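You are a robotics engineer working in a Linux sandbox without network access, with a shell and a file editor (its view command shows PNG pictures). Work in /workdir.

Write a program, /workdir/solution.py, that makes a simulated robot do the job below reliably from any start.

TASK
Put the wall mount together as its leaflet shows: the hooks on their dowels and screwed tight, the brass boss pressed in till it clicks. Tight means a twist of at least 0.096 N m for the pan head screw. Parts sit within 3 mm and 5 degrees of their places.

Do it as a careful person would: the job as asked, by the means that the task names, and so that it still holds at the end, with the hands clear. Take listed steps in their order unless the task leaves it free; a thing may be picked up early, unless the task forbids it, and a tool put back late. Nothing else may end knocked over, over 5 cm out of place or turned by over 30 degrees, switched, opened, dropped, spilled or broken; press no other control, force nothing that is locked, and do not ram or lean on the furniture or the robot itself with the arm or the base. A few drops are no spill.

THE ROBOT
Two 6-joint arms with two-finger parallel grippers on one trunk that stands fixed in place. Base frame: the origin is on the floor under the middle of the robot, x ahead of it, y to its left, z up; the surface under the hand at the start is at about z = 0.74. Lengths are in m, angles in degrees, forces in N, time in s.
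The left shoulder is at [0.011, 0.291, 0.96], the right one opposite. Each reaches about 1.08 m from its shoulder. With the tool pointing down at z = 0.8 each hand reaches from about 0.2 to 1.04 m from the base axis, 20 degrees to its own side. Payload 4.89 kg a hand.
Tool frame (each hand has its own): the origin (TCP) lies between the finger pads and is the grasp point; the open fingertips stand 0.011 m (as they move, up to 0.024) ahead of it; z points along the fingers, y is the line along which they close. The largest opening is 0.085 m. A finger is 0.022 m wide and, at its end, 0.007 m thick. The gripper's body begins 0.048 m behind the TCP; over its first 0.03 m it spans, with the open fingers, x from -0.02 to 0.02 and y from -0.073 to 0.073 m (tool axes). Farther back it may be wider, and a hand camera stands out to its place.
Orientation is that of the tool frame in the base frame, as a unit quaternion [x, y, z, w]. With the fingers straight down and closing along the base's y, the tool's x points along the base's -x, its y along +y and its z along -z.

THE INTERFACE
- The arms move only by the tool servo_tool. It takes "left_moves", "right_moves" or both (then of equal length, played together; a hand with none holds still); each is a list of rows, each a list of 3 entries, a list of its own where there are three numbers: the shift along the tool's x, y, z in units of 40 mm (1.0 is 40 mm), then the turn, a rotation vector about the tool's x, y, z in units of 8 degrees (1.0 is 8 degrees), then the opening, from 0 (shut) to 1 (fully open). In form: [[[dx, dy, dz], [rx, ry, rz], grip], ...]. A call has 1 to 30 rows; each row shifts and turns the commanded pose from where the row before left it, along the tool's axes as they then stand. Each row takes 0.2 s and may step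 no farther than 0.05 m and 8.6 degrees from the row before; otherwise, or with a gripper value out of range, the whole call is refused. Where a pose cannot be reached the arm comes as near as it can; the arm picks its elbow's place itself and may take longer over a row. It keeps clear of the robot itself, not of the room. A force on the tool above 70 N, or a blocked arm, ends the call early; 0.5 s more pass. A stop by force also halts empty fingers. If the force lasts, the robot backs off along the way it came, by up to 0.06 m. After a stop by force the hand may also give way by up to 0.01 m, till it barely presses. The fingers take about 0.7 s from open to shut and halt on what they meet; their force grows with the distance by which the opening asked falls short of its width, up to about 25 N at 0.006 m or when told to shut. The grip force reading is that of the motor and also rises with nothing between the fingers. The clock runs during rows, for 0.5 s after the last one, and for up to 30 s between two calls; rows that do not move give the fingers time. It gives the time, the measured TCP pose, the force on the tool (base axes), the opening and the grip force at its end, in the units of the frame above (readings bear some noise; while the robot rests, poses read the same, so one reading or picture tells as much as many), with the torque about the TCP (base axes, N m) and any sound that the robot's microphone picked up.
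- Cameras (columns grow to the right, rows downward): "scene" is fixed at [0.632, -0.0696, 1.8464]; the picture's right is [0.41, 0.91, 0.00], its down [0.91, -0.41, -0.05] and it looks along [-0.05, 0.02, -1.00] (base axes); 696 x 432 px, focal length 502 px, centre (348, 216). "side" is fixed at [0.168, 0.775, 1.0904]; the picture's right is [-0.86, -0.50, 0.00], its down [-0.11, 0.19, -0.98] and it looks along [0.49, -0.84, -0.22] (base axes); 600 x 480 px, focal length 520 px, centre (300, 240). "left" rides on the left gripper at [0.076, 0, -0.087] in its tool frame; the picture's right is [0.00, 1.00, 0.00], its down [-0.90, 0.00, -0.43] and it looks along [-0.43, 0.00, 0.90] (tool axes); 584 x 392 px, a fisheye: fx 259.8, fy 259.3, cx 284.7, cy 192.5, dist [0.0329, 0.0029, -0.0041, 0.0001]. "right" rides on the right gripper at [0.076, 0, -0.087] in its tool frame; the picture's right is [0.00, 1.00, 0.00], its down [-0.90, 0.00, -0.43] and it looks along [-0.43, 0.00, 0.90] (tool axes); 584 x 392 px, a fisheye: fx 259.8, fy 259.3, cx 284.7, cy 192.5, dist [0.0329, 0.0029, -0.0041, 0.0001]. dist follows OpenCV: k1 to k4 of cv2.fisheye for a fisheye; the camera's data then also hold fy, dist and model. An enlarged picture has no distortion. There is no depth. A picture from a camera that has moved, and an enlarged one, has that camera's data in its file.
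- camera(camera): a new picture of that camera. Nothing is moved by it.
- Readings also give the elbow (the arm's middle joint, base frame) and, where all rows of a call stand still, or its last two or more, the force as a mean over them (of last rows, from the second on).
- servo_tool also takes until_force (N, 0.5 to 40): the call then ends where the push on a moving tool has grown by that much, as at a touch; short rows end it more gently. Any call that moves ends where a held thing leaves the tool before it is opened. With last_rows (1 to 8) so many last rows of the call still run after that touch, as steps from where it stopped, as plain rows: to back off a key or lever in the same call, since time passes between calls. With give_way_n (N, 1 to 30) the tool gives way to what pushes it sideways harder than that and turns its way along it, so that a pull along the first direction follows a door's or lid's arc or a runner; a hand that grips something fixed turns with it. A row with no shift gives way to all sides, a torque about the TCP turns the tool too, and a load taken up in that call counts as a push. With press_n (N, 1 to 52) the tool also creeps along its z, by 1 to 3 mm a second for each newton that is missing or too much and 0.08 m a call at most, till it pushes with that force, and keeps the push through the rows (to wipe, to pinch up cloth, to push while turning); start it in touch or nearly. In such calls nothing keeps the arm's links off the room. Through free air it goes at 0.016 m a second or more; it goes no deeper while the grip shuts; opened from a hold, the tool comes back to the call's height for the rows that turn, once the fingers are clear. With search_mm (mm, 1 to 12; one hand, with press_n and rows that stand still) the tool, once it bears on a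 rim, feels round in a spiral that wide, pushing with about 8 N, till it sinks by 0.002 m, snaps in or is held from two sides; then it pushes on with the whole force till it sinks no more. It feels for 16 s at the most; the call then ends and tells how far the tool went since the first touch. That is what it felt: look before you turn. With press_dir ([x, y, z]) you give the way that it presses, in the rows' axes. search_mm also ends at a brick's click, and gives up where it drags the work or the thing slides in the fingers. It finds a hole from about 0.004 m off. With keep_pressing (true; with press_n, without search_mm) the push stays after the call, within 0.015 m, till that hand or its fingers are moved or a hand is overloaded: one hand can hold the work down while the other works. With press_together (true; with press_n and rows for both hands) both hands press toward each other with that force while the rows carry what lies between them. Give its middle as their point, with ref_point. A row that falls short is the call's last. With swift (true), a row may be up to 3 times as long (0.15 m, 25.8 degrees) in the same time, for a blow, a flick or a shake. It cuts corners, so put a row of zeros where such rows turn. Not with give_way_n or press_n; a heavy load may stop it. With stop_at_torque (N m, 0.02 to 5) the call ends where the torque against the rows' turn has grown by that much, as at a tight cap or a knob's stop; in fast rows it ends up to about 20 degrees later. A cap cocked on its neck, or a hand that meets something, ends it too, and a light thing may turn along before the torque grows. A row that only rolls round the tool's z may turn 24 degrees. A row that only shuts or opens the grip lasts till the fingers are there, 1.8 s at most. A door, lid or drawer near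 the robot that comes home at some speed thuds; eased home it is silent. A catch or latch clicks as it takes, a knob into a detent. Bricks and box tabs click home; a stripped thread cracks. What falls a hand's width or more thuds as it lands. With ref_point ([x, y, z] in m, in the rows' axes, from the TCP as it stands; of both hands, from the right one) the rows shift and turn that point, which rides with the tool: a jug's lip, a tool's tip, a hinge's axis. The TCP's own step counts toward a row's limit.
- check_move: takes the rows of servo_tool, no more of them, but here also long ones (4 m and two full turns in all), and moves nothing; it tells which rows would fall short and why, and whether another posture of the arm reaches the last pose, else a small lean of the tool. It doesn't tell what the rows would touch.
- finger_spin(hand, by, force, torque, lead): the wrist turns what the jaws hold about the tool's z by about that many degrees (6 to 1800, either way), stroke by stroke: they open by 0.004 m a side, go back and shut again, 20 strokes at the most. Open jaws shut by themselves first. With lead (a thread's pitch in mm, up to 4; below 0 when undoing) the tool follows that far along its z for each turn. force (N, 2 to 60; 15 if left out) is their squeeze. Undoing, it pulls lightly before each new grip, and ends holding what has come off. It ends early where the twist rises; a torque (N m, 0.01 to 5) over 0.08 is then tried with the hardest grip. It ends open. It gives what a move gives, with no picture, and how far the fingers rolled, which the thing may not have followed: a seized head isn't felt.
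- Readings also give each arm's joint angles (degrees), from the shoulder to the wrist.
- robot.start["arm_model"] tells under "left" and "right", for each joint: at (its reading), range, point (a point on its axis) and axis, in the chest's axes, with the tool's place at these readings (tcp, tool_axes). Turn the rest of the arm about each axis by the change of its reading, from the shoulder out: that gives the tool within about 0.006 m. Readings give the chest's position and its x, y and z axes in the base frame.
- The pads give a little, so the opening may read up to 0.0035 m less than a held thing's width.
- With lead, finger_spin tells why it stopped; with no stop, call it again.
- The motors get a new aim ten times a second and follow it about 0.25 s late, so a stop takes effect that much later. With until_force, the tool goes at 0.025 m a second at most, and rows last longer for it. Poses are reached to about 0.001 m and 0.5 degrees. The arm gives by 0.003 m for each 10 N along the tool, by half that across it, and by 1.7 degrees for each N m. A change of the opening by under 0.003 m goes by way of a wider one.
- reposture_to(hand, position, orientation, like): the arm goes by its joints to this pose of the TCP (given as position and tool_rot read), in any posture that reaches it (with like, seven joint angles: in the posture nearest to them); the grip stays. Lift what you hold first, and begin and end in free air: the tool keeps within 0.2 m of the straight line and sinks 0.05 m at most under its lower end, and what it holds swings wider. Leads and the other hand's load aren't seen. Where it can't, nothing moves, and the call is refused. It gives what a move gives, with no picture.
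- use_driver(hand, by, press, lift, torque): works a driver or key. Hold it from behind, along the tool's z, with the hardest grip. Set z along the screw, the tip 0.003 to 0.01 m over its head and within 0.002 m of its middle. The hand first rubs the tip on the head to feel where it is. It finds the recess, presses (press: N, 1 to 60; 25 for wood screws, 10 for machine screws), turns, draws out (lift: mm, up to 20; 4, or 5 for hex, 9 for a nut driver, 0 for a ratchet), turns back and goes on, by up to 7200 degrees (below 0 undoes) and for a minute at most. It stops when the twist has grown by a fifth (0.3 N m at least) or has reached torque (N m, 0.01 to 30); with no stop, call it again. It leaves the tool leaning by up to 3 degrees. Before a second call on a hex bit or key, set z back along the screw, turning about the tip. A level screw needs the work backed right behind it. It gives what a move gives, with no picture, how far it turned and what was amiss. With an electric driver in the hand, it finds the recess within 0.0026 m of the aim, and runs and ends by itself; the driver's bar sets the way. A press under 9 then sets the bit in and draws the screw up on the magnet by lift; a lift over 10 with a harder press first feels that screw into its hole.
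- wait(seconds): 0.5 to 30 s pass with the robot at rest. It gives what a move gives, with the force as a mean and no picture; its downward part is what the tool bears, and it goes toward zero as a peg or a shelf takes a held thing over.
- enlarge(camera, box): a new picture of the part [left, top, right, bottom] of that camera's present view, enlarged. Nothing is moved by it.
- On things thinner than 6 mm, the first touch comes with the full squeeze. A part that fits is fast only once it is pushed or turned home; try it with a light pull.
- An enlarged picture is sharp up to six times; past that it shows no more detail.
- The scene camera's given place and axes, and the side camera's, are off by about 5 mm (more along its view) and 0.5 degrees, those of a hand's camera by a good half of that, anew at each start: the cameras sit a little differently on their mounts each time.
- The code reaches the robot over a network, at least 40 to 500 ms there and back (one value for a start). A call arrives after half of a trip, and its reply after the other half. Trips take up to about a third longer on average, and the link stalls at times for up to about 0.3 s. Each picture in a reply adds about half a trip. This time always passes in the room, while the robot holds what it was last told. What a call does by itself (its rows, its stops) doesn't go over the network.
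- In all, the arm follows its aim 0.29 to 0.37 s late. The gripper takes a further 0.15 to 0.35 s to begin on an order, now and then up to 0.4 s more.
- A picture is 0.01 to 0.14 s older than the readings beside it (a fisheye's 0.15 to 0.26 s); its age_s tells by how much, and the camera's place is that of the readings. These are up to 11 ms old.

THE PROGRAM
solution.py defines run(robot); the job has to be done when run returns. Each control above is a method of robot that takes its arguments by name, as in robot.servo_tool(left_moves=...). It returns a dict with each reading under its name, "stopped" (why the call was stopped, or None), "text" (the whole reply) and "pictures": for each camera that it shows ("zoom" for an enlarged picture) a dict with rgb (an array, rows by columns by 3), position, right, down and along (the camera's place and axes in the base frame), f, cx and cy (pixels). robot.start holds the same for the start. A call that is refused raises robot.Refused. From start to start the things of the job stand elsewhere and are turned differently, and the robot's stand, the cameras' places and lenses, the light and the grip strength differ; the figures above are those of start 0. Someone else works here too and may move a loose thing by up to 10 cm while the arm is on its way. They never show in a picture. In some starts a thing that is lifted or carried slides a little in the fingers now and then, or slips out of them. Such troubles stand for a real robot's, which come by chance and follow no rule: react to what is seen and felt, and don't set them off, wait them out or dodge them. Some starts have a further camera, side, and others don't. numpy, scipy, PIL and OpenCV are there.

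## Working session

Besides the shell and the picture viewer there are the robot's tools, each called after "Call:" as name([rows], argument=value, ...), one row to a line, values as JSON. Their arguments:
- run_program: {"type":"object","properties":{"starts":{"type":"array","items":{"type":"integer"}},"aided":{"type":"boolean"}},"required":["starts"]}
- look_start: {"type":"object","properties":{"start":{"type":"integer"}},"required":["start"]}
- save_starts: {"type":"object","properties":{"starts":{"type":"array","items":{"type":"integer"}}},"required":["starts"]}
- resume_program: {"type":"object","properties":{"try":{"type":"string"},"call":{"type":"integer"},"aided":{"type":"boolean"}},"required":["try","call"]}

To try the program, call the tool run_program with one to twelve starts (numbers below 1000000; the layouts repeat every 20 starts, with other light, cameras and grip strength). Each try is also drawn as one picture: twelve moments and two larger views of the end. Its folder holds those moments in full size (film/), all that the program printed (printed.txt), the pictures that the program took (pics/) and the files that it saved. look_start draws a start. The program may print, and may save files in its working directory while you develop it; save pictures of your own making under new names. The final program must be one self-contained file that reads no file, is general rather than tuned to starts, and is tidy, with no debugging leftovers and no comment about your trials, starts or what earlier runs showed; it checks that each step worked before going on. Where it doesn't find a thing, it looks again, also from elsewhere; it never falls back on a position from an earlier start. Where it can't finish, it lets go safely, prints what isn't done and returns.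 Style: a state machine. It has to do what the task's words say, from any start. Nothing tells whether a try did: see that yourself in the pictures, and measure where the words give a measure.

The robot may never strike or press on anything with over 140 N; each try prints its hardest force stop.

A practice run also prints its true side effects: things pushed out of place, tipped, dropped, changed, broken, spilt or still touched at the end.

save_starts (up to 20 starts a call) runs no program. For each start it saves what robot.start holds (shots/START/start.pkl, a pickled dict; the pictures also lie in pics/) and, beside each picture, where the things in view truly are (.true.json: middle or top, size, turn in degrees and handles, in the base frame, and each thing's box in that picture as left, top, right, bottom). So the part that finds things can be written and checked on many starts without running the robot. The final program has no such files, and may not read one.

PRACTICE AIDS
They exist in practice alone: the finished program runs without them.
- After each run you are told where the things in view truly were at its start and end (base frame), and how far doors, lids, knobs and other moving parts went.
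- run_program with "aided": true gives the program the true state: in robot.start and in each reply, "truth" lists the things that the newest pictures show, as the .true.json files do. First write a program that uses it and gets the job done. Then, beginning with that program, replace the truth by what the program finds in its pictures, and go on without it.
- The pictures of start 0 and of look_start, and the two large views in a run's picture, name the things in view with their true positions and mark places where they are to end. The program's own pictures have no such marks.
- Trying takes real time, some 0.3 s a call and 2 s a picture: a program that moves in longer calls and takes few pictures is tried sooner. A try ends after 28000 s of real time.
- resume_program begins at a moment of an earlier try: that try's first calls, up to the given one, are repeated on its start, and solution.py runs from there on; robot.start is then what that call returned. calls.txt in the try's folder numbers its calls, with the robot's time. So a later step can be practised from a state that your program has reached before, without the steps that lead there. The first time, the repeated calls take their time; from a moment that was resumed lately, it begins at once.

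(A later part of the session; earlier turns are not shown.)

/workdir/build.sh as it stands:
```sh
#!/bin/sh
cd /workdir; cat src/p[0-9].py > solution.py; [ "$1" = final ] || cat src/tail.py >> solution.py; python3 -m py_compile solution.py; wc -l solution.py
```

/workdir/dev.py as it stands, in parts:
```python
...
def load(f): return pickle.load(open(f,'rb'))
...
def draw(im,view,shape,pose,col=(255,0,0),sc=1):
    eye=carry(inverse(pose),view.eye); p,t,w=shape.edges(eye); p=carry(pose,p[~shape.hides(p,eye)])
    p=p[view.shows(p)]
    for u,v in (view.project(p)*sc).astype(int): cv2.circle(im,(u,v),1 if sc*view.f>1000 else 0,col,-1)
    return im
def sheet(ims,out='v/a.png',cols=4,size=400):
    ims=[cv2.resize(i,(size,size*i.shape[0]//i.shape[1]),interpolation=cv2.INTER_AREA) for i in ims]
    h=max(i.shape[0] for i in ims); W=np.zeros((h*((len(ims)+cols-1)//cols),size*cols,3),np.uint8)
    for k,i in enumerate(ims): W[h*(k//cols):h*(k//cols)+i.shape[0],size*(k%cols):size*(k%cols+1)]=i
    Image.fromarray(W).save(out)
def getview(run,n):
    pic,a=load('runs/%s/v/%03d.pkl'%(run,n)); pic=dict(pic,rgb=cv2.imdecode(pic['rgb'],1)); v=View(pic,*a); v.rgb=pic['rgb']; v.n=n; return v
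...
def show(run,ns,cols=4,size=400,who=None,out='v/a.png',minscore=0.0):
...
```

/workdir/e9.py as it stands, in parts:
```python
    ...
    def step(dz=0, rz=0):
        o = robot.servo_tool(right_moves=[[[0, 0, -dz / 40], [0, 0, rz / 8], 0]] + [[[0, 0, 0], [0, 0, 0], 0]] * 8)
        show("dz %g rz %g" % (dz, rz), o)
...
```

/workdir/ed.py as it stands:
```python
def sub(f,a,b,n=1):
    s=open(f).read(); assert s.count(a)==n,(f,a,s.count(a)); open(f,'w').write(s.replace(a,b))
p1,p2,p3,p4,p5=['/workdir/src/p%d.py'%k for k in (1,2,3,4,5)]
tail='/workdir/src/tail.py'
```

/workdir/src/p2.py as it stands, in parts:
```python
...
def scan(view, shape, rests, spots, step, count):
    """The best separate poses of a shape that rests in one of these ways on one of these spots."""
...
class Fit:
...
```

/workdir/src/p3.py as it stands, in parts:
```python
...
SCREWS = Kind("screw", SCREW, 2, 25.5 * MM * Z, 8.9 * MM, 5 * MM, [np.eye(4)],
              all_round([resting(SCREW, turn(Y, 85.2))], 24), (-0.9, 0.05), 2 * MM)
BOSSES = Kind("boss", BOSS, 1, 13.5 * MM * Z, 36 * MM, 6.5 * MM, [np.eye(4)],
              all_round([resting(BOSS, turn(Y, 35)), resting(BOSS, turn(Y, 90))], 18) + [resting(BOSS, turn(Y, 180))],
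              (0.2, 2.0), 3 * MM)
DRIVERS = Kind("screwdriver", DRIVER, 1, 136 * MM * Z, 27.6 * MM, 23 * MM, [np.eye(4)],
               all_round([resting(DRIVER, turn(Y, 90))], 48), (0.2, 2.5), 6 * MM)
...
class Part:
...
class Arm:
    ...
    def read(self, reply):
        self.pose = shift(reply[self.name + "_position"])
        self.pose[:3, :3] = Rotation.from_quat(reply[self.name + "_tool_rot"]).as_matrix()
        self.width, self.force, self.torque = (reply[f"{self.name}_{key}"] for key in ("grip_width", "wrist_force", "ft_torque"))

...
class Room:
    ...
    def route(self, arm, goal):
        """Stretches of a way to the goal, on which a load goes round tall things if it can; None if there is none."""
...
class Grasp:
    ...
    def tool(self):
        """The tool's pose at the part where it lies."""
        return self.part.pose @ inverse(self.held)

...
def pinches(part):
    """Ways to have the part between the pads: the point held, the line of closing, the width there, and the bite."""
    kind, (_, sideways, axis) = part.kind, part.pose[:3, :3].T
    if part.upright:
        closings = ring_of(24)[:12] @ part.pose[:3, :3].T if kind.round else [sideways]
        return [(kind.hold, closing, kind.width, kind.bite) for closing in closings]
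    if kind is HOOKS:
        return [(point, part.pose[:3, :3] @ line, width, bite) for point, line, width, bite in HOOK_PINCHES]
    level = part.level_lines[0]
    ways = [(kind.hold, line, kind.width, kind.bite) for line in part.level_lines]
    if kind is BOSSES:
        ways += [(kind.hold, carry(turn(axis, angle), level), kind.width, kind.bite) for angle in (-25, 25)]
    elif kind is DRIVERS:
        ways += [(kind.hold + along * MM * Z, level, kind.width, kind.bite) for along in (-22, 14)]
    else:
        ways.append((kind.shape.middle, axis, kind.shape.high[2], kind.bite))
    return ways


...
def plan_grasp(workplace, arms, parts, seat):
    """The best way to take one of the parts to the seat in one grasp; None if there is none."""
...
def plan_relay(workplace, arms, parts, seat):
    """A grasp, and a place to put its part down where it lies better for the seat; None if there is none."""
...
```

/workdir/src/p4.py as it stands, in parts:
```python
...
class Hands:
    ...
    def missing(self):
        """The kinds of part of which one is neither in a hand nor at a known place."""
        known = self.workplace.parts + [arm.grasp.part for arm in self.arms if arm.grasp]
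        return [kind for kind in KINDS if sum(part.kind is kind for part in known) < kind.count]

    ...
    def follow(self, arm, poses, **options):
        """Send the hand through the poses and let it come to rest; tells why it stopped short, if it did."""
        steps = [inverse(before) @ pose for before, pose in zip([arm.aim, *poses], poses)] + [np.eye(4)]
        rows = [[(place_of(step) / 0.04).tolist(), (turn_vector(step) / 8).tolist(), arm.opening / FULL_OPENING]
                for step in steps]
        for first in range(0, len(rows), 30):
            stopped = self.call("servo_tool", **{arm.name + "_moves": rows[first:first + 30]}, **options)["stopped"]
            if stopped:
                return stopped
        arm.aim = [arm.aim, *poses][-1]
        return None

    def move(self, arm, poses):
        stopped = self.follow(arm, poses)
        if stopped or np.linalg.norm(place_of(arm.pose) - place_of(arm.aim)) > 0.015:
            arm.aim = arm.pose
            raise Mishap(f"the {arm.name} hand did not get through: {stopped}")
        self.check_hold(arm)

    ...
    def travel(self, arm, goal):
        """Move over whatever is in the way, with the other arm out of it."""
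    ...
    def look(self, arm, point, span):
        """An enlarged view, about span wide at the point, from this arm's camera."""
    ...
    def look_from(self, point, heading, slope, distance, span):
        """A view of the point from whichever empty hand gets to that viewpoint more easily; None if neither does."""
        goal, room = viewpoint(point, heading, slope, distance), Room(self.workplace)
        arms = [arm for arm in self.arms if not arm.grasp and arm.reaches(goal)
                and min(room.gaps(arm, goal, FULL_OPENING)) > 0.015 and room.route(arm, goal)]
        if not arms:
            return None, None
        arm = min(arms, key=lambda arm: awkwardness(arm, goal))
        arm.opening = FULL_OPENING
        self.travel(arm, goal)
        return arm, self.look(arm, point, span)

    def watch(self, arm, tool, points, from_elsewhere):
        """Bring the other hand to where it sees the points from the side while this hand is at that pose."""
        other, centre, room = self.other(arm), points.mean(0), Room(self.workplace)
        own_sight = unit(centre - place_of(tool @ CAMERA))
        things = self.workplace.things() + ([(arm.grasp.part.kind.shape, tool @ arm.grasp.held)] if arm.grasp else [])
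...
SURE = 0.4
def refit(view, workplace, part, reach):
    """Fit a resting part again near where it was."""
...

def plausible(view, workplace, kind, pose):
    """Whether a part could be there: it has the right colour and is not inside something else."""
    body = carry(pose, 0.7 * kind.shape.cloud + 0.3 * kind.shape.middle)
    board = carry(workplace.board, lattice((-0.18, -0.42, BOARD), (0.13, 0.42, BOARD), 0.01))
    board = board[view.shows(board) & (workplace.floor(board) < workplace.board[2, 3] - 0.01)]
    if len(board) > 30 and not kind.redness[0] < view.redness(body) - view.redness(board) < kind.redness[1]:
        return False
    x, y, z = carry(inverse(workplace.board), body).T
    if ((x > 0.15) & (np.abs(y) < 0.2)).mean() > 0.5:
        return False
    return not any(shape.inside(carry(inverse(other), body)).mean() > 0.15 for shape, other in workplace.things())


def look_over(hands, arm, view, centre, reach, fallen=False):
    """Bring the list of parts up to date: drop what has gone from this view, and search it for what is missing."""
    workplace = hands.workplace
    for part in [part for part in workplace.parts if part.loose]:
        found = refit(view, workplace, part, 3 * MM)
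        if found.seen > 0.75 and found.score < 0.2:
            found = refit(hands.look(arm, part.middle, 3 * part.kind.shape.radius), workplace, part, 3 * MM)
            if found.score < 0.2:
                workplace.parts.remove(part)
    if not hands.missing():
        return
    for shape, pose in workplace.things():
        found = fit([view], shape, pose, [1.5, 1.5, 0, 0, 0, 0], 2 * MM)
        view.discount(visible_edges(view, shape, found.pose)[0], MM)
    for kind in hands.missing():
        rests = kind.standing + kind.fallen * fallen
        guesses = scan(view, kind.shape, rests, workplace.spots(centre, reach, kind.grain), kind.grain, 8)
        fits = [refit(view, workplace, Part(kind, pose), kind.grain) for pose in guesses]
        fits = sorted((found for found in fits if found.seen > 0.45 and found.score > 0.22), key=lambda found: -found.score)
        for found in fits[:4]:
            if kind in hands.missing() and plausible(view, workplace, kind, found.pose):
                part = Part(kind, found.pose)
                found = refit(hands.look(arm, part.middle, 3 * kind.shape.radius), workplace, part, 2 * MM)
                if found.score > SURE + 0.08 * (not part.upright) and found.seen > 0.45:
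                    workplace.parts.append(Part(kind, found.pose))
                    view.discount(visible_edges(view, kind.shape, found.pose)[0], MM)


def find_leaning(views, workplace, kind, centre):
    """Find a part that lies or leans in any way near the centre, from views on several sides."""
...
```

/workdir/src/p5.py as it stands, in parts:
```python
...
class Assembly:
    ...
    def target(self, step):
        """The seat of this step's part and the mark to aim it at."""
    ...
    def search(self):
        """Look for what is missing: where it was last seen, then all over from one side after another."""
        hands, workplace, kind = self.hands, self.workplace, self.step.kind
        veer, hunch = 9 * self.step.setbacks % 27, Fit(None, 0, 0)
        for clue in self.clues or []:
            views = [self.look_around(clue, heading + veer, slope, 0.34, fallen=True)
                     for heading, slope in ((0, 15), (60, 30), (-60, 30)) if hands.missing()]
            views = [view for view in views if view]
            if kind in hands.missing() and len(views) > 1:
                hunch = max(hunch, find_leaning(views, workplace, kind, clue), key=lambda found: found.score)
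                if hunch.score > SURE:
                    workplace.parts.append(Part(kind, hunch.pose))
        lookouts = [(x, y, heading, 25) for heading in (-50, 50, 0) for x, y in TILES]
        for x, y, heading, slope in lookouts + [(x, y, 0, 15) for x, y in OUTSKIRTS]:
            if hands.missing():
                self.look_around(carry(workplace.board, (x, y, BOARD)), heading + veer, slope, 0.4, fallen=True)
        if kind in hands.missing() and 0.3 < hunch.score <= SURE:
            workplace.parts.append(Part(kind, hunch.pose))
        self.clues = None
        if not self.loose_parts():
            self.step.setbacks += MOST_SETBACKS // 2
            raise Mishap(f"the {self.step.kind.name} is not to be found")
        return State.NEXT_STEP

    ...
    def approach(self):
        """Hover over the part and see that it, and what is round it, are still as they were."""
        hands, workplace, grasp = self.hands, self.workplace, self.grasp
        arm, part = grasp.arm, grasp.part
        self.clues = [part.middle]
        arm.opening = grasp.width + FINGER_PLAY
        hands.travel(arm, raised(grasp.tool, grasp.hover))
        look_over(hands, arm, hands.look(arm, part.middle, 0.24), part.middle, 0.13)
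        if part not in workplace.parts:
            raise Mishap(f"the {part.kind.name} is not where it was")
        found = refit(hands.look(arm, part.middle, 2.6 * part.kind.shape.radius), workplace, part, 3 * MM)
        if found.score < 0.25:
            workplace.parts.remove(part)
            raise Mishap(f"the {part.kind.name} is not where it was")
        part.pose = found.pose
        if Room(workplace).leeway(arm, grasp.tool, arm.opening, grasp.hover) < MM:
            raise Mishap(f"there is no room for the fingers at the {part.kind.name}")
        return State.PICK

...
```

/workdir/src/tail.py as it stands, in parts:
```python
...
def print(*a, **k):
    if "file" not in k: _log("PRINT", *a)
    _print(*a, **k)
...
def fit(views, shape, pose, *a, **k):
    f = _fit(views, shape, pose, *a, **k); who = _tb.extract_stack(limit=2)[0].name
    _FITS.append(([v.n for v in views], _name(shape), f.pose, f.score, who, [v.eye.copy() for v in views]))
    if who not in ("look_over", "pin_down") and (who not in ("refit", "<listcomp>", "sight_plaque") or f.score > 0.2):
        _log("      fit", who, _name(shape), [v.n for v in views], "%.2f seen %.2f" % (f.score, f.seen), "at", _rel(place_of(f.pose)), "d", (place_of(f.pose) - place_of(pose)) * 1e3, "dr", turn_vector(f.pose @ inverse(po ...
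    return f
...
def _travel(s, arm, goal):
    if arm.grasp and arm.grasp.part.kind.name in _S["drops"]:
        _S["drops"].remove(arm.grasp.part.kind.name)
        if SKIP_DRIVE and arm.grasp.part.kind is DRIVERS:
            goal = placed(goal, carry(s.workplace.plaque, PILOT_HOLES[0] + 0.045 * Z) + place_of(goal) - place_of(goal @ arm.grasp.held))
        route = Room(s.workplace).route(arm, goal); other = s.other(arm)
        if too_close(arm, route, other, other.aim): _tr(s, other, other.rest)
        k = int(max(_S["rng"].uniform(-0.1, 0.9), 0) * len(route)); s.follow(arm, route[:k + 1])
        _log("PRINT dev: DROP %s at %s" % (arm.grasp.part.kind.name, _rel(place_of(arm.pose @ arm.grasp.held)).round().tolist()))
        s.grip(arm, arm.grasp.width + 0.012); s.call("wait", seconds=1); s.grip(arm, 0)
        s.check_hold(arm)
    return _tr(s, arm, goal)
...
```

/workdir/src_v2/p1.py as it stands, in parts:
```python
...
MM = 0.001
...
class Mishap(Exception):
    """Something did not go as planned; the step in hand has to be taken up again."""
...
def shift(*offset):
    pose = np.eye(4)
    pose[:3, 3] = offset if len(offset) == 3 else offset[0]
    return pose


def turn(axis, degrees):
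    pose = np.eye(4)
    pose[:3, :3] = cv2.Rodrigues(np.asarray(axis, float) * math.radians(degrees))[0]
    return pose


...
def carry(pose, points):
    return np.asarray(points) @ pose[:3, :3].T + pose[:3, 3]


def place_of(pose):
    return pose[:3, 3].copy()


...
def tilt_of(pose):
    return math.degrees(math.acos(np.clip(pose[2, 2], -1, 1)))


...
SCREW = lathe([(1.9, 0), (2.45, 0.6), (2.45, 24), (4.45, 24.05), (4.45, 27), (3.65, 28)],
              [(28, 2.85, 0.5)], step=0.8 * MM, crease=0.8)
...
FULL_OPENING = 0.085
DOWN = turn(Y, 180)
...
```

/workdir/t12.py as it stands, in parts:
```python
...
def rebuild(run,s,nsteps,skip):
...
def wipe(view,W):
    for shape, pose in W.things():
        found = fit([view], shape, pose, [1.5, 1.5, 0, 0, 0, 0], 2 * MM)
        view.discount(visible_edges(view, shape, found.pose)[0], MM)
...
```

View /workdir/v/a.png

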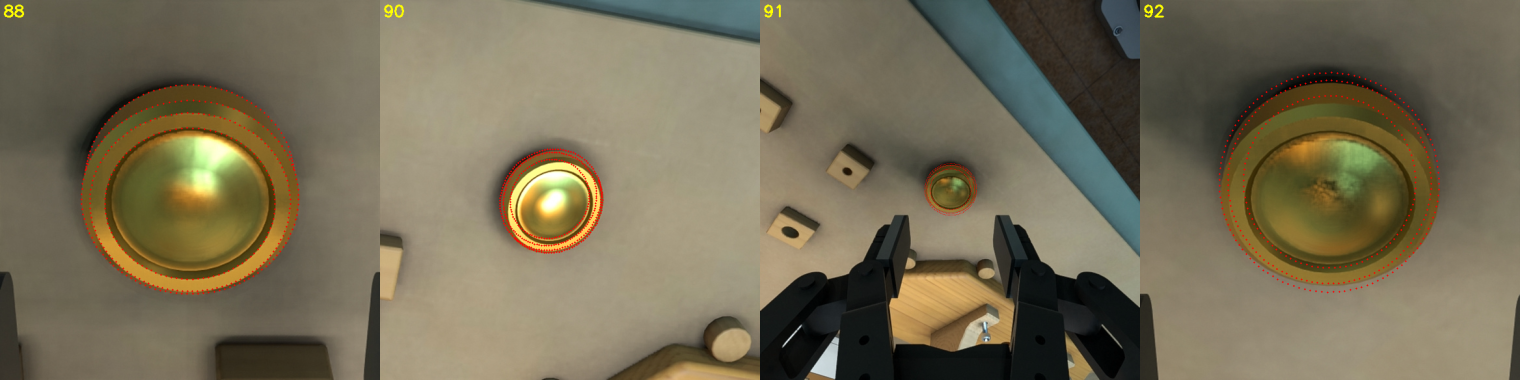

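```bash
cd /workdir; python3 - <<'E'
from ed import *
sub(p4,'''            if stopped:
                return stopped
''','''            if stopped:
                arm.aim = arm.pose
                return stopped
''')
sub(p4,'''        arm.opening = FULL_OPENING
        self.travel(arm, goal)
        return arm, self.look(arm, point, span)
''','''        arm.opening = FULL_OPENING
        try:
            self.travel(arm, goal)
        except Mishap as trouble:
            print(f"A viewpoint is passed over: {trouble}")
            return None, None
        return arm, self.look(arm, point, span)
''')
sub(p4,'''    """Whether a part could be there: it has the right colour and is not inside something else."""''','''    """Whether a part could be there: it has the right colour, is on the table and is not inside something else."""''')
sub(p4,"    if ((x > 0.15) & (np.abs(y) < 0.2)).mean() > 0.5:","    if x.mean() < -0.22 or ((x > 0.15) & (np.abs(y) < 0.2)).mean() > 0.5:")
sub(p4,'''def plausible(view''','''def identify(view, workplace, kind, middle):
    """The best fit, in a close view, of a part that stands or lies in any way about there."""
    spots = workplace.spots(middle, 4 * kind.grain, kind.grain)
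    guesses = [guess for rests in [kind.standing, *np.array_split(kind.fallen, 8)]
               for guess in scan(view, kind.shape, rests, spots, kind.grain, 1)]
    fits = [refit(view, workplace, Part(kind, guess), kind.grain) for guess in guesses]
    return max(fits, key=lambda found: found.score * (found.seen > 0.45), default=Fit(None, 0, 0))


def plausible(view''')
sub(p4,'''                found = refit(hands.look(arm, part.middle, 3 * kind.shape.radius), workplace, part, 2 * MM)
                if found.score > SURE + 0.08 * (not part.upright) and found.seen > 0.45:
''','''                close = hands.look(arm, part.middle, 3 * kind.shape.radius)
                found = identify(close, workplace, kind, part.middle) if fallen else refit(close, workplace, part, 2 * MM)
                if found.seen > 0.45 and found.score > SURE + 0.08 * (tilt_of(found.pose) > 12):
''')
sub(p5,'''        found = refit(hands.look(arm, part.middle, 2.6 * part.kind.shape.radius), workplace, part, 3 * MM)
        if found.score < 0.25:
            workplace.parts.remove(part)
            raise Mishap(f"the {part.kind.name} is not where it was")
        part.pose = found.pose
''','''        close = hands.look(arm, part.middle, 2.6 * part.kind.shape.radius)
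        workplace.parts.remove(part)
        found = refit(close, workplace, part, 3 * MM)
        rival = identify(close, workplace, part.kind, part.middle) if found.score < 0.55 else found
        if rival.score > max(found.score + 0.12, 0.48):
            workplace.parts.append(Part(part.kind, rival.pose))
            raise Mishap(f"the {part.kind.name} lies otherwise than it seemed to")
        if found.score < 0.25:
            raise Mishap(f"the {part.kind.name} is not where it was")
        part.pose = found.pose
        workplace.parts.append(part)
''')
sub(p3,'''for along in (-22, 14)]
''','''for along in (-22, 14)]
        ways += [(along * MM * Z, level, 5.5 * MM, 5 * MM) for along in (62, 40)]
''')
sub(tail,"s.follow(arm, route[:k + 1])","s.move(arm, route[:k + 1])")
sub(tail,'''"<listcomp>", "sight_plaque")''','''"<listcomp>", "sight_plaque", "find_leaning")''')
E
./build.sh; python3 - <<'E'
import glob,re,collections,numpy as np
R=collections.defaultdict(list)
for f in glob.glob('runs/01[345]_start*/log.txt'):
    L=open(f).read().split('\n')
    for i,l in enumerate(L):
        if re.search(r'grasp \w+ cost',l):
            m=re.search(r'fit refit (\w+) \S+ (\S+) seen (\S+)',L[i-1])
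            if m: R[m[1]].append(float(m[2]))
for k,v in R.items(): print(k,len(v),sorted(v)[:8],np.median(v))
E
cat > t13.py <<'E'
from t12 import *
def rep(tag,f,K,W): print(tag,'%.2f seen %.2f'%(f.score,f.seen),None if f.pose is None else ((carry(f.pose,K.shape.middle)-place_of(W.board))*1e3,round(tilt_of(f.pose))))
for run,s,ns,at in (('015_start11',11,(90,92,88),[(-122,-194,-8)]*2+[(-134,-271,-8)]),):
    A,W=rebuild(run,s,9,0)
    for n,a in zip(ns,at):
        t=time.time(); rep(n,identify(getview(run,n),W,BOSSES,place_of(W.board)+np.array(a)*MM),BOSSES,W); print(time.time()-t)
run='015_start4'; A,W=rebuild(run,4,9,0)
for n in (91,92,93): rep(n,identify(getview(run,n),W,BOSSES,place_of(W.board)+np.array((-139,-42,-8))*MM),BOSSES,W)
run='015_start14'; A,W=rebuild(run,14,4,0); vs=[getview(run,n) for n in (53,55,57)]
for v in vs: wipe(v,W)
f=find_leaning(vs,W,SCREWS,carry(W.board,(-.038,.073,.034))); rep('screw',f,SCREWS,W)
vs=[getview(run,n) for n in (54,56,58,59)]; sheet([draw(v.rgb.copy(),v,SCREW,f.pose) for v in vs],cols=4,size=380)
E
python3 t13.py
```

```text
1988 solution.py
DOWEL 30 [0.59, 0.6, 0.61, 0.62, 0.64, 0.65, 0.65, 0.65] 0.66
HOOK 31 [0.46, 0.47, 0.54, 0.54, 0.58, 0.58, 0.58, 0.59] 0.65
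SCREW 28 [0.62, 0.63, 0.64, 0.65, 0.65, 0.66, 0.66, 0.66] 0.68
DRIVER 11 [0.37, 0.7, 0.73, 0.75, 0.78, 0.78, 0.78, 0.79] 0.78
BOSS 18 [0.28, 0.31, 0.32, 0.38, 0.44, 0.84, 0.84, 0.84] 0.855
90 0.85 seen 1.00 (array([-122.01, -194.66,   -8.9 ]), 0)
3.7070841789245605
92 0.84 seen 1.00 (array([-121.89, -193.98,   -8.9 ]), 0)
6.663694381713867
88 0.85 seen 1.00 (array([-134.5 , -271.13,   -8.9 ]), 0)
5.1930506229400635
91 0.52 seen 1.00 (array([-138.97,  -41.96,   -7.71]), 35)
92 0.80 seen 1.00 (array([-139.32,  -41.41,   -7.71]), 35)
93 0.80 seen 1.00 (array([-139.59,  -41.28,   -7.71]), 35)
screw 0.33 seen 1.00 (array([-35.4 ,  54.85,   8.01]), 116)
```

View /workdir/v/a.png

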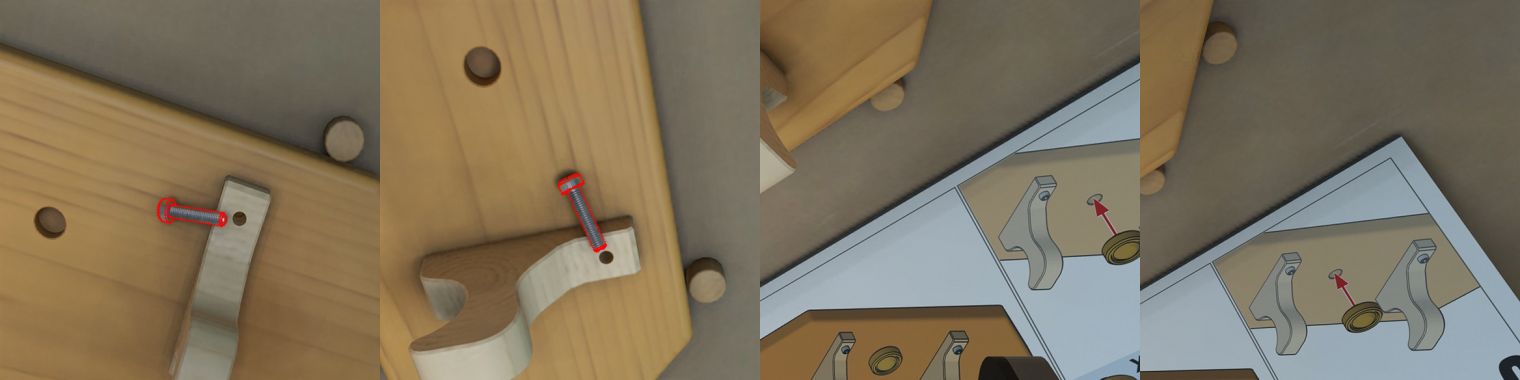

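```bash
cd /workdir; python3 - <<'E'
from ed import *
sub(p5,'''        veer, hunch = 9 * self.step.setbacks % 27, Fit(None, 0, 0)
''','''        veer = 9 * self.step.setbacks % 27
''')
sub(p5,'''                hunch = max(hunch, find_leaning(views, workplace, kind, clue), key=lambda found: found.score)
                if hunch.score > SURE:
                    workplace.parts.append(Part(kind, hunch.pose))
''','''                found = find_leaning(views, workplace, kind, clue)
                if found.score > 0.28:
                    workplace.parts.append(Part(kind, found.pose))
''')
sub(p5,'''        if kind in hands.missing() and 0.3 < hunch.score <= SURE:
            workplace.parts.append(Part(kind, hunch.pose))
''','')
E
./build.sh; cat > t14.py <<'E'
from t12 import *
def tryplan(A,W,p):
    seat=A.target(A.step)[0]; t=time.time(); g=plan_grasp(W,A.hands.arms,[p],seat); how='direct'
    if not g:
        r=plan_relay(W,A.hands.arms,[p],seat); how='relay' if r else 'NONE'; g=r and r[0]
    print(how,'%.0fs'%(time.time()-t),g and (g.arm.name,g.point*1e3,g.width,tilt_of(g.tool@DOWN),tilt_of(g.held@DOWN)))
A,W=rebuild('015_start14',14,4,0)
p=Part(SCREWS,shift(place_of(W.board)+np.array([-35.4,54.85,9])*MM)@turn(Z,-90)@turn(Y,116)@shift(-SCREW.middle)); W.parts.append(p); tryplan(A,W,p)
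A,W=rebuild('015_start5',5,8,0)
f=[f for f in load('runs/015_start5/fits.pkl') if f[1]=='DRIVER' and f[3]>.45 and tilt_of(f[2])>45]; print(len(f),f[-1][0],f[-1][3],(place_of(f[-1][2])-place_of(W.board))*1e3,f[-1][2][:3,2])
p=Part(DRIVERS,f[-1][2]); W.parts.append(p); tryplan(A,W,p)
show('015_start5',[f[-1][0][0]],cols=1,size=500)
E
python3 t14.py
```

```text
1986 solution.py
relay 3s ('left', array([ 0. ,  0. , 25.5]), 0.0089, 14.999999999999996, 101.0)
11 [72, 73, 75] 0.5541695995813326 [134.16 -20.49  15.51] [-0.76 -0.65 -0.01]
direct 1s ('right', array([ 0.,  0., 62.]), 0.0055, 29.999999999999993, 60.542533247654845)
```

View /workdir/v/a.png

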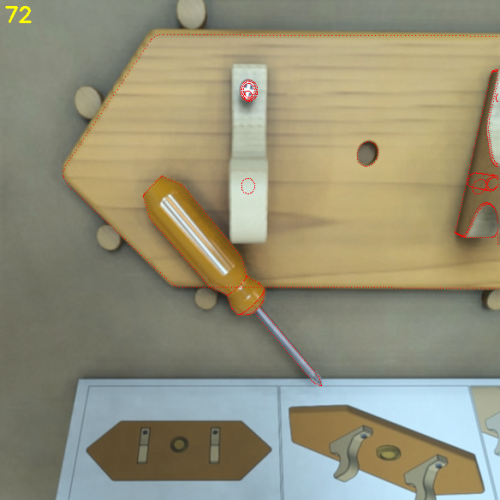

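```bash
cd /workdir; sed -i 's/^DROPS, SKIP_DRIVE = .*/DROPS, SKIP_DRIVE = (), False/' src/tail.py; ./build.sh; grep "^DROPS" solution.py
```

```text
1986 solution.py
DROPS, SKIP_DRIVE = (), False
```

Call:
run_program(starts=[22,23,24,25,26,27,28,29,31,32], aided=true)

```text
start 22: the program ran to its end; ended at 1012 s after 373 calls; force stops 0; side effects: none; picture: runs/016_start22/film.png
truly, at the start (base frame, m): beech dowel middle [0.599, 0.119, 0.767], turned 111.0 degrees; pine hook middle [0.649, 0.126, 0.788], turned -150.0 degrees; beech dowel middle [0.654, 0.328, 0.767], turned 33.0 degrees; pine hook middle [0.811, 0.364, 0.788], turned 8.0 degrees; pan head screw middle [0.627, -0.323, 0.766], turned 149.0 degrees; pan head screw middle [0.672, -0.088, 0.766], turned -86.0 degrees; brass boss middle [0.742, -0.364, 0.762], turned 146.0 degrees; amber screwdriver middle [0.828, -0.379, 0.837], turned -90.0 degrees; pointed oiled plaque middle [0.763, -0.05, 0.761], turned -90.0 degrees; wall mount project board middle [0.838, -0.05, 0.771], turned -90.0 degrees
truly, at the end (base frame, m): beech dowel middle [0.768, 0.02, 0.771], turned 107.0 degrees; pine hook middle [0.751, -0.124, 0.807], turned -91.0 degrees; beech dowel middle [0.767, -0.124, 0.771], turned 33.0 degrees; pine hook middle [0.753, 0.02, 0.807], turned -90.0 degrees; pan head screw middle [0.724, 0.02, 0.773], turned 130.0 degrees; pan head screw middle [0.722, -0.124, 0.773], turned -102.0 degrees; brass boss middle [0.751, -0.052, 0.773], turned 85.0 degrees
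time 1011.8 pics 94

start 23: the program ran to its end; ended at 791 s after 296 calls; force stops 0; side effects: none; picture: runs/016_start23/film.png
truly, at the start (base frame, m): beech dowel middle [0.502, 0.19, 0.767], turned -24.0 degrees; pine hook middle [0.725, 0.282, 0.788], turned -88.0 degrees; beech dowel middle [0.786, 0.287, 0.767], turned -94.0 degrees; pine hook middle [0.527, 0.419, 0.788], turned 59.0 degrees; pan head screw middle [0.612, -0.263, 0.766], turned -6.0 degrees; pan head screw middle [0.695, -0.217, 0.766], turned -61.0 degrees; brass boss middle [0.549, -0.118, 0.762], turned -126.0 degrees; amber screwdriver middle [0.728, -0.279, 0.837], turned -90.0 degrees; pointed oiled plaque middle [0.663, 0.05, 0.761], turned -90.0 degrees; wall mount project board middle [0.738, 0.05, 0.771], turned -90.0 degrees; wall mount leaflet middle [0.9, 0.05, 0.885], turned -90.0 degrees
truly, at the end (base frame, m): beech dowel middle [0.667, -0.024, 0.771], turned -25.0 degrees; pine hook middle [0.651, -0.024, 0.807], turned -90.0 degrees; beech dowel middle [0.667, 0.12, 0.771], turned 79.0 degrees; pine hook middle [0.651, 0.12, 0.807], turned -90.0 degrees; pan head screw middle [0.622, 0.12, 0.773], turned -21.0 degrees; pan head screw middle [0.622, -0.024, 0.773], turned -62.0 degrees; brass boss middle [0.65, 0.048, 0.773], turned -66.0 degrees; amber screwdriver middle [0.727, -0.282, 0.837], turned -79.0 degrees
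time 791.4 pics 86

start 24: the program ran to its end; ended at 1033 s after 392 calls; force stops 0; side effects: none; picture: runs/016_start24/film.png
truly, at the start (base frame, m): beech dowel middle [0.368, 0.151, 0.767], turned 59.0 degrees; pine hook middle [0.36, 0.248, 0.788], turned -106.0 degrees; beech dowel middle [0.397, 0.349, 0.767], turned -92.0 degrees; pine hook middle [0.581, 0.227, 0.788], turned 30.0 degrees; pan head screw middle [0.512, -0.335, 0.766], turned -60.0 degrees; pan head screw middle [0.32, -0.102, 0.766], turned -56.0 degrees; brass boss middle [0.359, -0.019, 0.762], turned 89.0 degrees; amber screwdriver middle [0.528, -0.379, 0.837], turned -90.0 degrees; wall mount leaflet middle [0.7, -0.05, 0.885], turned -90.0 degrees; pointed oiled plaque middle [0.463, -0.05, 0.761], turned -90.0 degrees; wall mount project board middle [0.538, -0.05, 0.771], turned -90.0 degrees; folded blue t-shirt middle [0.549, 0.587, 0.771], turned -89.0 degrees
truly, at the end (base frame, m): beech dowel middle [0.467, -0.123, 0.771], turned 54.0 degrees; pine hook middle [0.451, -0.123, 0.807], turned -89.0 degrees; pine hook middle [0.451, 0.02, 0.807], turned -90.0 degrees; pan head screw middle [0.422, -0.123, 0.773], turned -11.0 degrees; pan head screw middle [0.422, 0.021, 0.773], turned -71.0 degrees; brass boss middle [0.45, -0.051, 0.773], turned 149.0 degrees; amber screwdriver middle [0.528, -0.382, 0.837], turned -85.0 degrees; folded blue t-shirt middle [0.549, 0.587, 0.771], turned -89.0 degrees; folded blue t-shirt middle [0.547, 0.579, 0.75], turned -91.0 degrees
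Setback while about to put in the right dowel: the left hand did not get through: stopped in row 12 (left hand): the held thing left the tool; the commanded pose is now the measured one
Setback while about to tighten the right screw: the screw is not yet down and tight
Setback while about to tighten the right screw: the screwdriver has slid too far in the fingers
Setback while about to tighten the right screw: the screwdriver has to be taken anew from its stand
Setback while about to press in the boss: the boss lies otherwise than it seemed to
time 1033.3 pics 109

start 25: the program ran to its end; ended at 802 s after 324 calls; force stops 0; side effects: none; picture: runs/016_start25/film.png
truly, at the start (base frame, m): beech dowel middle [0.672, 0.153, 0.767], turned -81.0 degrees; pine hook middle [0.86, 0.175, 0.788], turned 83.0 degrees; beech dowel middle [0.722, 0.336, 0.755], turned 46.0 degrees; pine hook middle [0.605, 0.124, 0.788], turned 25.0 degrees; pan head screw middle [0.688, -0.408, 0.766], turned 81.0 degrees; pan head screw middle [0.539, -0.121, 0.766], turned -112.0 degrees; brass boss middle [0.562, -0.463, 0.762], turned 139.0 degrees; amber screwdriver middle [0.778, -0.429, 0.837], turned -90.0 degrees; pointed oiled plaque middle [0.713, -0.1, 0.761], turned -90.0 degrees; wall mount project board middle [0.788, -0.1, 0.771], turned -90.0 degrees
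truly, at the end (base frame, m): beech dowel middle [0.719, -0.029, 0.771], turned -79.0 degrees; pine hook middle [0.703, -0.029, 0.807], turned -90.0 degrees; beech dowel middle [0.717, -0.173, 0.771], turned 52.0 degrees; pine hook middle [0.702, -0.172, 0.807], turned -90.0 degrees; pan head screw middle [0.672, -0.172, 0.773], turned 62.0 degrees; pan head screw middle [0.674, -0.028, 0.773], turned -131.0 degrees; brass boss middle [0.701, -0.101, 0.773], turned 79.0 degrees; amber screwdriver middle [0.777, -0.43, 0.837], turned -86.0 degrees
time 801.8 pics 86

start 26: the program ran to its end; ended at 2440 s after 1644 calls; force stops 0; side effects: none; picture: runs/016_start26/film.png
truly, at the start (base frame, m): beech dowel middle [0.603, 0.174, 0.767], turned -170.0 degrees; pine hook middle [0.61, 0.071, 0.788], turned -16.0 degrees; beech dowel middle [0.605, 0.228, 0.767], turned -180.0 degrees; pine hook middle [0.648, -0.056, 0.788], turned -10.0 degrees; pan head screw middle [0.607, -0.27, 0.766], turned -164.0 degrees; pan head screw middle [0.653, -0.473, 0.766], turned -172.0 degrees; brass boss middle [0.654, -0.215, 0.762], turned -143.0 degrees; amber screwdriver middle [0.828, -0.479, 0.837], turned -90.0 degrees; pointed oiled plaque middle [0.763, -0.15, 0.761], turned -90.0 degrees; wall mount project board middle [0.838, -0.15, 0.771], turned -90.0 degrees; wall mount leaflet middle [1.0, -0.15, 0.885], turned -90.0 degrees
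truly, at the end (base frame, m): beech dowel middle [0.768, -0.222, 0.771], turned -169.0 degrees; pine hook middle [0.751, -0.079, 0.807], turned -90.0 degrees; beech dowel middle [0.767, -0.079, 0.771], turned -146.0 degrees; pine hook middle [0.752, -0.223, 0.807], turned -90.0 degrees; pan head screw middle [0.722, -0.079, 0.784], turned -165.0 degrees; pan head screw middle [0.623, -0.149, 0.755], turned -112.0 degrees; brass boss middle [0.654, -0.215, 0.762], turned -143.0 degrees
Setback while about to put on the left hook: the hook does not go in
Setback while about to put on the left hook: the hook does not go in
Setback while about to put on the left hook: the hook does not go in
Setback while about to put on the left hook: the hook does not go in
Setback while about to put on the left hook: the hook has slid too far in the fingers
Setback while about to put on the left hook: the hook does not go in
Setback while about to put on the left hook: the hook does not go in
Setback while about to put on the left hook: the hook does not go in
Setback while about to put on the left hook: the hook does not go in
Setback while about to put on the left hook: the hook does not go in
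Setback while about to put in the right screw: the screw does not go in
Setback while about to put in the right screw: the screw does not go in
Setback while about to put in the right screw: the screw does not go in
Setback while about to put in the right screw: the screw does not go in
Setback while about to put in the right screw: the screw does not go in
Setback while about to put in the right screw: the screw does not go in
Setback while about to put in the right screw: the screw does not go in
Setback while about to put in the right screw: the screw does not go in
Setback while about to put in the right screw: the screw does not go in
Setback while about to put in the right screw: the screw does not go in
Setback while about to put in the right screw: the screw has slid too far in the fingers
Setback while about to put in the right screw: the screw is not to be made out between the fingers
Not done: put in the right screw
Not done: tighten the left screw
Not done: tighten the right screw
Not done: put the screwdriver back
Not done: press in the boss
time 2439.5 pics 230

start 27: the program ran to its end; ended at 887 s after 287 calls; force stops 0; side effects: none; picture: runs/016_start27/film.png
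truly, at the start (base frame, m): beech dowel middle [0.816, 0.285, 0.767], turned 81.0 degrees; pine hook middle [0.792, 0.141, 0.788], turned -115.0 degrees; beech dowel middle [0.612, 0.288, 0.767], turned 33.0 degrees; pine hook middle [0.593, 0.149, 0.788], turned -12.0 degrees; pan head screw middle [0.594, -0.168, 0.766], turned 102.0 degrees; pan head screw middle [0.606, -0.488, 0.766], turned -40.0 degrees; brass boss middle [0.802, -0.337, 0.762], turned 33.0 degrees; amber screwdriver middle [0.778, -0.429, 0.837], turned -90.0 degrees; pointed oiled plaque middle [0.713, -0.1, 0.761], turned -90.0 degrees; wall mount project board middle [0.788, -0.1, 0.771], turned -90.0 degrees; folded blue t-shirt middle [0.799, 0.537, 0.771], turned -89.0 degrees; wall mount leaflet middle [0.95, -0.1, 0.885], turned -90.0 degrees; folded blue t-shirt middle [0.797, 0.529, 0.75], turned -91.0 degrees
truly, at the end (base frame, m): beech dowel middle [0.719, -0.029, 0.771], turned 78.0 degrees; pine hook middle [0.704, -0.029, 0.807], turned -91.0 degrees; beech dowel middle [0.717, -0.172, 0.771], turned 33.0 degrees; pine hook middle [0.701, -0.172, 0.807], turned -90.0 degrees; pan head screw middle [0.672, -0.172, 0.773], turned 81.0 degrees; pan head screw middle [0.674, -0.028, 0.773], turned -63.0 degrees; brass boss middle [0.701, -0.1, 0.773], turned 64.0 degrees; amber screwdriver middle [0.778, -0.429, 0.837], turned -99.0 degrees
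Setback while about to press in the boss: the boss lies otherwise than it seemed to
time 887.2 pics 88

start 28: the program ran to its end; ended at 826 s after 318 calls; force stops 0; side effects: none; picture: runs/016_start28/film.png
truly, at the start (base frame, m): beech dowel middle [0.624, 0.064, 0.767], turned -36.0 degrees; pine hook middle [0.582, -0.073, 0.788], turned -166.0 degrees; beech dowel middle [0.648, 0.319, 0.767], turned -144.0 degrees; pine hook middle [0.892, 0.267, 0.788], turned -1.0 degrees; pan head screw middle [0.823, -0.278, 0.766], turned 122.0 degrees; pan head screw middle [0.64, -0.364, 0.766], turned 168.0 degrees; brass boss middle [0.708, -0.364, 0.762], turned 59.0 degrees; amber screwdriver middle [0.828, -0.381, 0.837], turned -90.0 degrees; pointed oiled plaque middle [0.763, -0.05, 0.761], turned -90.0 degrees; wall mount project board middle [0.838, -0.05, 0.771], turned -90.0 degrees; wall mount leaflet middle [1.0, -0.05, 0.885], turned -90.0 degrees
truly, at the end (base frame, m): beech dowel middle [0.766, 0.022, 0.771], turned -34.0 degrees; pine hook middle [0.75, -0.121, 0.807], turned -90.0 degrees; beech dowel middle [0.766, -0.122, 0.771], turned -147.0 degrees; pine hook middle [0.751, 0.022, 0.807], turned -90.0 degrees; pan head screw middle [0.722, -0.122, 0.773], turned 109.0 degrees; pan head screw middle [0.722, 0.022, 0.773], turned 156.0 degrees; brass boss middle [0.75, -0.05, 0.773], turned 0.0 degrees
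time 825.7 pics 86

start 29: the program ran to its end; ended at 969 s after 405 calls; force stops 0; side effects: none; picture: runs/016_start29/film.png
truly, at the start (base frame, m): beech dowel middle [0.594, 0.07, 0.767], turned -56.0 degrees; pine hook middle [0.876, 0.189, 0.788], turned 169.0 degrees; beech dowel middle [0.641, 0.168, 0.767], turned 151.0 degrees; pine hook middle [0.877, 0.269, 0.788], turned 110.0 degrees; pan head screw middle [0.675, -0.117, 0.766], turned -62.0 degrees; pan head screw middle [0.705, -0.354, 0.766], turned 14.0 degrees; brass boss middle [0.644, -0.176, 0.762], turned -42.0 degrees; amber screwdriver middle [0.828, -0.429, 0.837], turned -90.0 degrees; pointed oiled plaque middle [0.763, -0.1, 0.761], turned -90.0 degrees; wall mount project board middle [0.838, -0.1, 0.771], turned -90.0 degrees
truly, at the end (base frame, m): beech dowel middle [0.767, -0.171, 0.771], turned -55.0 degrees; pine hook middle [0.751, -0.171, 0.807], turned -89.0 degrees; beech dowel middle [0.767, -0.027, 0.771], turned 146.0 degrees; pine hook middle [0.751, -0.027, 0.807], turned -90.0 degrees; pan head screw middle [0.722, -0.171, 0.773], turned -79.0 degrees; pan head screw middle [0.722, -0.027, 0.773], turned -13.0 degrees; brass boss middle [0.75, -0.099, 0.773], turned -103.0 degrees
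time 969.0 pics 96

start 31: the program ran to its end; ended at 1115 s after 425 calls; force stops 0; side effects: none; picture: runs/016_start31/film.png
truly, at the start (base frame, m): beech dowel middle [0.776, 0.164, 0.767], turned 160.0 degrees; pine hook middle [0.87, 0.188, 0.788], turned 79.0 degrees; beech dowel middle [0.602, 0.209, 0.767], turned -102.0 degrees; pine hook middle [0.623, 0.039, 0.788], turned 3.0 degrees; pan head screw middle [0.756, -0.426, 0.766], turned -83.0 degrees; pan head screw middle [0.72, -0.45, 0.766], turned -103.0 degrees; brass boss middle [0.628, -0.371, 0.762], turned 130.0 degrees; amber screwdriver middle [0.828, -0.429, 0.837], turned -90.0 degrees; pointed oiled plaque middle [0.763, -0.1, 0.761], turned -90.0 degrees
truly, at the end (base frame, m): beech dowel middle [0.767, -0.173, 0.771], turned 168.0 degrees; pine hook middle [0.752, -0.03, 0.807], turned -91.0 degrees; beech dowel middle [0.768, -0.03, 0.771], turned -56.0 degrees; pine hook middle [0.751, -0.173, 0.807], turned -91.0 degrees; pan head screw middle [0.722, -0.173, 0.773], turned -112.0 degrees; pan head screw middle [0.723, -0.029, 0.773], turned -114.0 degrees; brass boss middle [0.75, -0.101, 0.773], turned -171.0 degrees
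Setback while about to put in the right dowel: the right hand did not get through: stopped in row 10 (right hand): the held thing left the tool; the commanded pose is now the measured one
Setback while about to put in the left dowel: the dowel is not to be made out between the fingers
Setback while about to put in the left dowel: the dowel does not sit right
Setback while about to put in the left dowel: the dowel lies otherwise than it seemed to
Setback while about to tighten the right screw: the screw is not yet down and tight
time 1114.8 pics 114

start 32: the program ran to its end; ended at 933 s after 285 calls; force stops 0; side effects: none; picture: runs/016_start32/film.png
truly, at the start (base frame, m): beech dowel middle [0.739, 0.328, 0.767], turned -126.0 degrees; pine hook middle [0.735, 0.188, 0.788], turned -89.0 degrees; beech dowel middle [0.567, 0.18, 0.767], turned -147.0 degrees; pine hook middle [0.535, 0.23, 0.788], turned -85.0 degrees; pan head screw middle [0.531, -0.294, 0.766], turned 45.0 degrees; pan head screw middle [0.567, -0.457, 0.766], turned 111.0 degrees; brass boss middle [0.553, -0.123, 0.762], turned 97.0 degrees; amber screwdriver middle [0.728, -0.379, 0.837], turned -90.0 degrees; pointed oiled plaque middle [0.663, -0.05, 0.761], turned -90.0 degrees; wall mount project board middle [0.738, -0.05, 0.771], turned -90.0 degrees; wall mount leaflet middle [0.9, -0.05, 0.885], turned -90.0 degrees; folded blue t-shirt middle [0.749, 0.587, 0.771], turned -89.0 degrees; folded blue t-shirt middle [0.747, 0.579, 0.75], turned -91.0 degrees
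truly, at the end (base frame, m): beech dowel middle [0.668, -0.126, 0.771], turned -124.0 degrees; pine hook middle [0.651, 0.018, 0.807], turned -90.0 degrees; beech dowel middle [0.667, 0.018, 0.771], turned -101.0 degrees; pine hook middle [0.652, -0.126, 0.807], turned -90.0 degrees; pan head screw middle [0.622, 0.018, 0.773], turned 25.0 degrees; pan head screw middle [0.623, -0.126, 0.773], turned 92.0 degrees; brass boss middle [0.65, -0.054, 0.773], turned 39.0 degrees; amber screwdriver middle [0.728, -0.381, 0.837], turned -97.0 degrees
time 933.0 pics 86
```

```bash
cd /workdir; python3 sm.py 016 | grep -v "^ *[0-9]* [a-z ]*: \(FIN CAL SUR \)\?\(APP PIC \)\?AIM([^)]*) INS\. REL CHE$" | sed 's/stopped in row.*measured one//' | cut -c1-250
```

```text
===== runs/016_start22
   0 right dowel: FIN CAL SUR APP PIC AIM(0.62 d0 r1) INS.. REL CHE
 124 left dowel: APP PIC AIM(0.54 d0 r1) INS.. REL CHE
 247 left screw: APP PIC AIM(0.46 d1 r3) INS... AIM(0.46 d1 r2) INS... AIM(0.44 d0 r0) INS.. REL CHE
 410 left screw: APP PIC AIM(0.58 d2 r1) DRI h0.7 725 933 299!twist has  TRY WIT h0.8
 619 right screw: AIM(0.60 d3 r1) DRI h0.6 482 794 710!twist has  TRY WIT h0.5
 858 the boss: APP PIC AIM(0.72 d1 r1) INS... AIM(0.71 d0 r0) INS... AIM(0.74 d0 r0) INS.. REL CHE PRE <snap> CHE FIN END 1011.8
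===== runs/016_start23
 288 left screw: APP PIC AIM(0.59 d2 r1) DRI h0.4 694 857 461!twist has  TRY WIT h0.4
 494 right screw: AIM(0.61 d5 r3) DRI h0.6 695 828 441!twist has  TRY WIT h0.6
 696 the boss: APP PIC AIM(0.78 d1 r0) INS.. REL CHE PRE <snap> CHE FIN END 791.4
===== runs/016_start24
   0 right dowel: FIN CAL SUR APP PIC AIM [[the left hand did not get through: ]] REC SEA APP PIC AIM(0.67 d1 r2) INS.. REL CHE
 316 left screw: APP PIC AIM(0.59 d1 r1) DRI h0.4 634 607 543!twist has  TRY WIT h0.6
 557 right screw: AIM(0.54 d5 r2) DRI h0.9 181 689 182!bit has fo WIT h0.3 [[the screw is not yet down and tight]] REC AIM(0.57 d9 r4) [[the screwdriver has slid too far in the fingers]] REC [[the screwdriver has to be taken anew from its stand]] REC
 776 right screw: APP PIC AIM(0.54 d2 r1) DRI h1.3 200!twist has  TRY WIT h0.2
 890 screwdriver back: AIM(0.51 d2 r1) INS.. REL CHE
 922 the boss: APP [[the boss lies otherwise than it seemed to]] REC APP PIC AIM(0.77 d2 r1) INS... AIM(0.80 d0 r0) INS.. REL CHE PRE <snap> CHE FIN END 1033.3
===== runs/016_start25
   0 right dowel: FIN CAL SUR APP PIC AIM(0.63 d1 r0) INS.. REL CHE
 109 left dowel: APP PIC AIM(0.56 d0 r1) INS.. REL CHE
 309 left screw: APP PIC AIM(0.55 d2 r1) DRI h1.0 724 844 458!twist has  TRY WIT h0.6
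 513 right screw: AIM(0.57 d4 r2) DRI h1.0 936 806 222!twist has  TRY WIT h0.4
 709 the boss: APP PIC AIM(0.67 d0 r0) INS... REL CHE PRE <snap> CHE FIN END 801.8
===== runs/016_start26
   0 right dowel: FIN CAL SUR APP PIC AIM(0.59 d0 r1) INS... REL CHE
 198 left hook: APP PIC AIM(0.40 d6 r3+) INS... AIM(0.39 d1 r0+) INS... AIM(0.40 d0 r0) INS... AIM(0.40 d1 r0+) INS... [[the hook does not go in]] REC AIM(0.40 d1 r0+) INS... AIM(0.36 d1 r2+) INS... AIM(0.38 d1 r1+) INS... AIM(0.37 d1 r0+) INS... [[t
1390 right screw: APP PIC AIM(0.47 d3 r6) INS... AIM(0.48 d0 r1) INS... AIM(0.49 d0 r0) INS... AIM(0.51 d0 r0) INS... [[the screw does not go in]] REC AIM(0.48 d2 r2) INS... AIM(0.52 d1 r5) INS... AIM(0.57 d0 r0) INS... AIM(0.49 d0 r1) INS... [[the s
===== runs/016_start27
 308 left screw: APP PIC AIM(0.57 d2 r1) DRI h0.3 702 522 326!twist has  TRY WIT h0.4
 540 right screw: AIM(0.59 d11 r1) DRI h1.0 561 636 551!twist has  TRY WIT h-0.1
 782 the boss: APP [[the boss lies otherwise than it seemed to]] REC APP PIC AIM?(0.75 d1 r0) INS. REL CHE PRE <snap> CHE FIN END 887.2
===== runs/016_start28
   0 right dowel: FIN CAL SUR APP PIC AIM(0.59 d1 r1) INS... REL CHE
 316 left screw: APP PIC AIM(0.60 d2 r1) DRI h1.2 702 926 458!twist has  TRY WIT h1.2
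 525 right screw: AIM(0.61 d3 r1) DRI h0.4 562 968 673!twist has  TRY WIT h0.5
 750 the boss: APP PIC AIM(0.73 d1 r1) INS.. REL CHE PRE <snap> CHE FIN END 825.7
===== runs/016_start29
   0 right dowel: FIN CAL SUR APP PIC AIM(0.61 d1 r1) INS... AIM(0.52 d1 r0) INS. REL CHE
 124 left dowel: APP PIC AIM(0.56 d1 r1) INS... AIM(0.54 d0 r0) INS.. REL CHE
 361 left screw: APP PIC AIM(0.51 d1 r1) DRI h1.0 623 785 445!twist has  TRY WIT h0.7
 569 right screw: AIM(0.59 d6 r2) DRI h0.7 794 697 513!twist has  TRY WIT h1.0
 794 the boss: APP PIC AIM(0.62 d1 r1) INS... AIM(0.68 d0 r1) INS... AIM(0.72 d1 r0) INS... AIM(0.69 d0 r0) INS.. REL CHE PRE <snap> CHE FIN END 969.0
===== runs/016_start31
   0 right dowel: FIN CAL SUR APP PIC AIM [[the right hand did not get through: ]] REC SEA APP PIC AIM(0.63 d1 r1) INS. REL CHE
 139 left dowel: APP PIC AIM?(0.21 d9 r18+) [[the dowel is not to be made out between the fingers]] REC AIM?(0.34 d13 r0+) INS. REL CHE PRE CHE PRE CHE PRE CHE [[the dowel does not sit right]] REC APP [[the dowel lies otherwise than it seemed to]] RE
 341 right hook: APP PIC AIM(0.57 d5 r3) INS.. REL CHE
 526 left screw: APP PIC AIM(0.54 d1 r1) DRI h0.2 578 907 297!twist has  TRY WIT h0.7
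 737 right screw: AIM(0.60 d5 r1) DRI h0.5 0!bit has fo WIT h1.1 [[the screw is not yet down and tight]] REC AIM(0.57 d2 r0) DRI h0.6 801 609 157!twist has  TRY WIT h0.3
1058 the boss: APP PIC AIM(0.80 d0 r1) INS. <snap> REL CHE FIN END 1114.8
===== runs/016_start32
   0 right dowel: FIN CAL SUR APP PIC AIM(0.67 d1 r2) INS.. REL CHE
 115 left dowel: APP PIC AIM(0.52 d1 r1) INS.. REL CHE
 315 left screw: APP PIC AIM(0.53 d1 r1) DRI h0.3 602 966 356!twist has  TRY WIT h0.8
 544 right screw: AIM?(0.59 d17 r2) DRI h0.9 81 752 451 503!twist has  TRY WIT h0.7
 846 the boss: APP PIC AIM(0.65 d1 r5) INS. REL CHE PRE <snap> CHE FIN END 933.0
```

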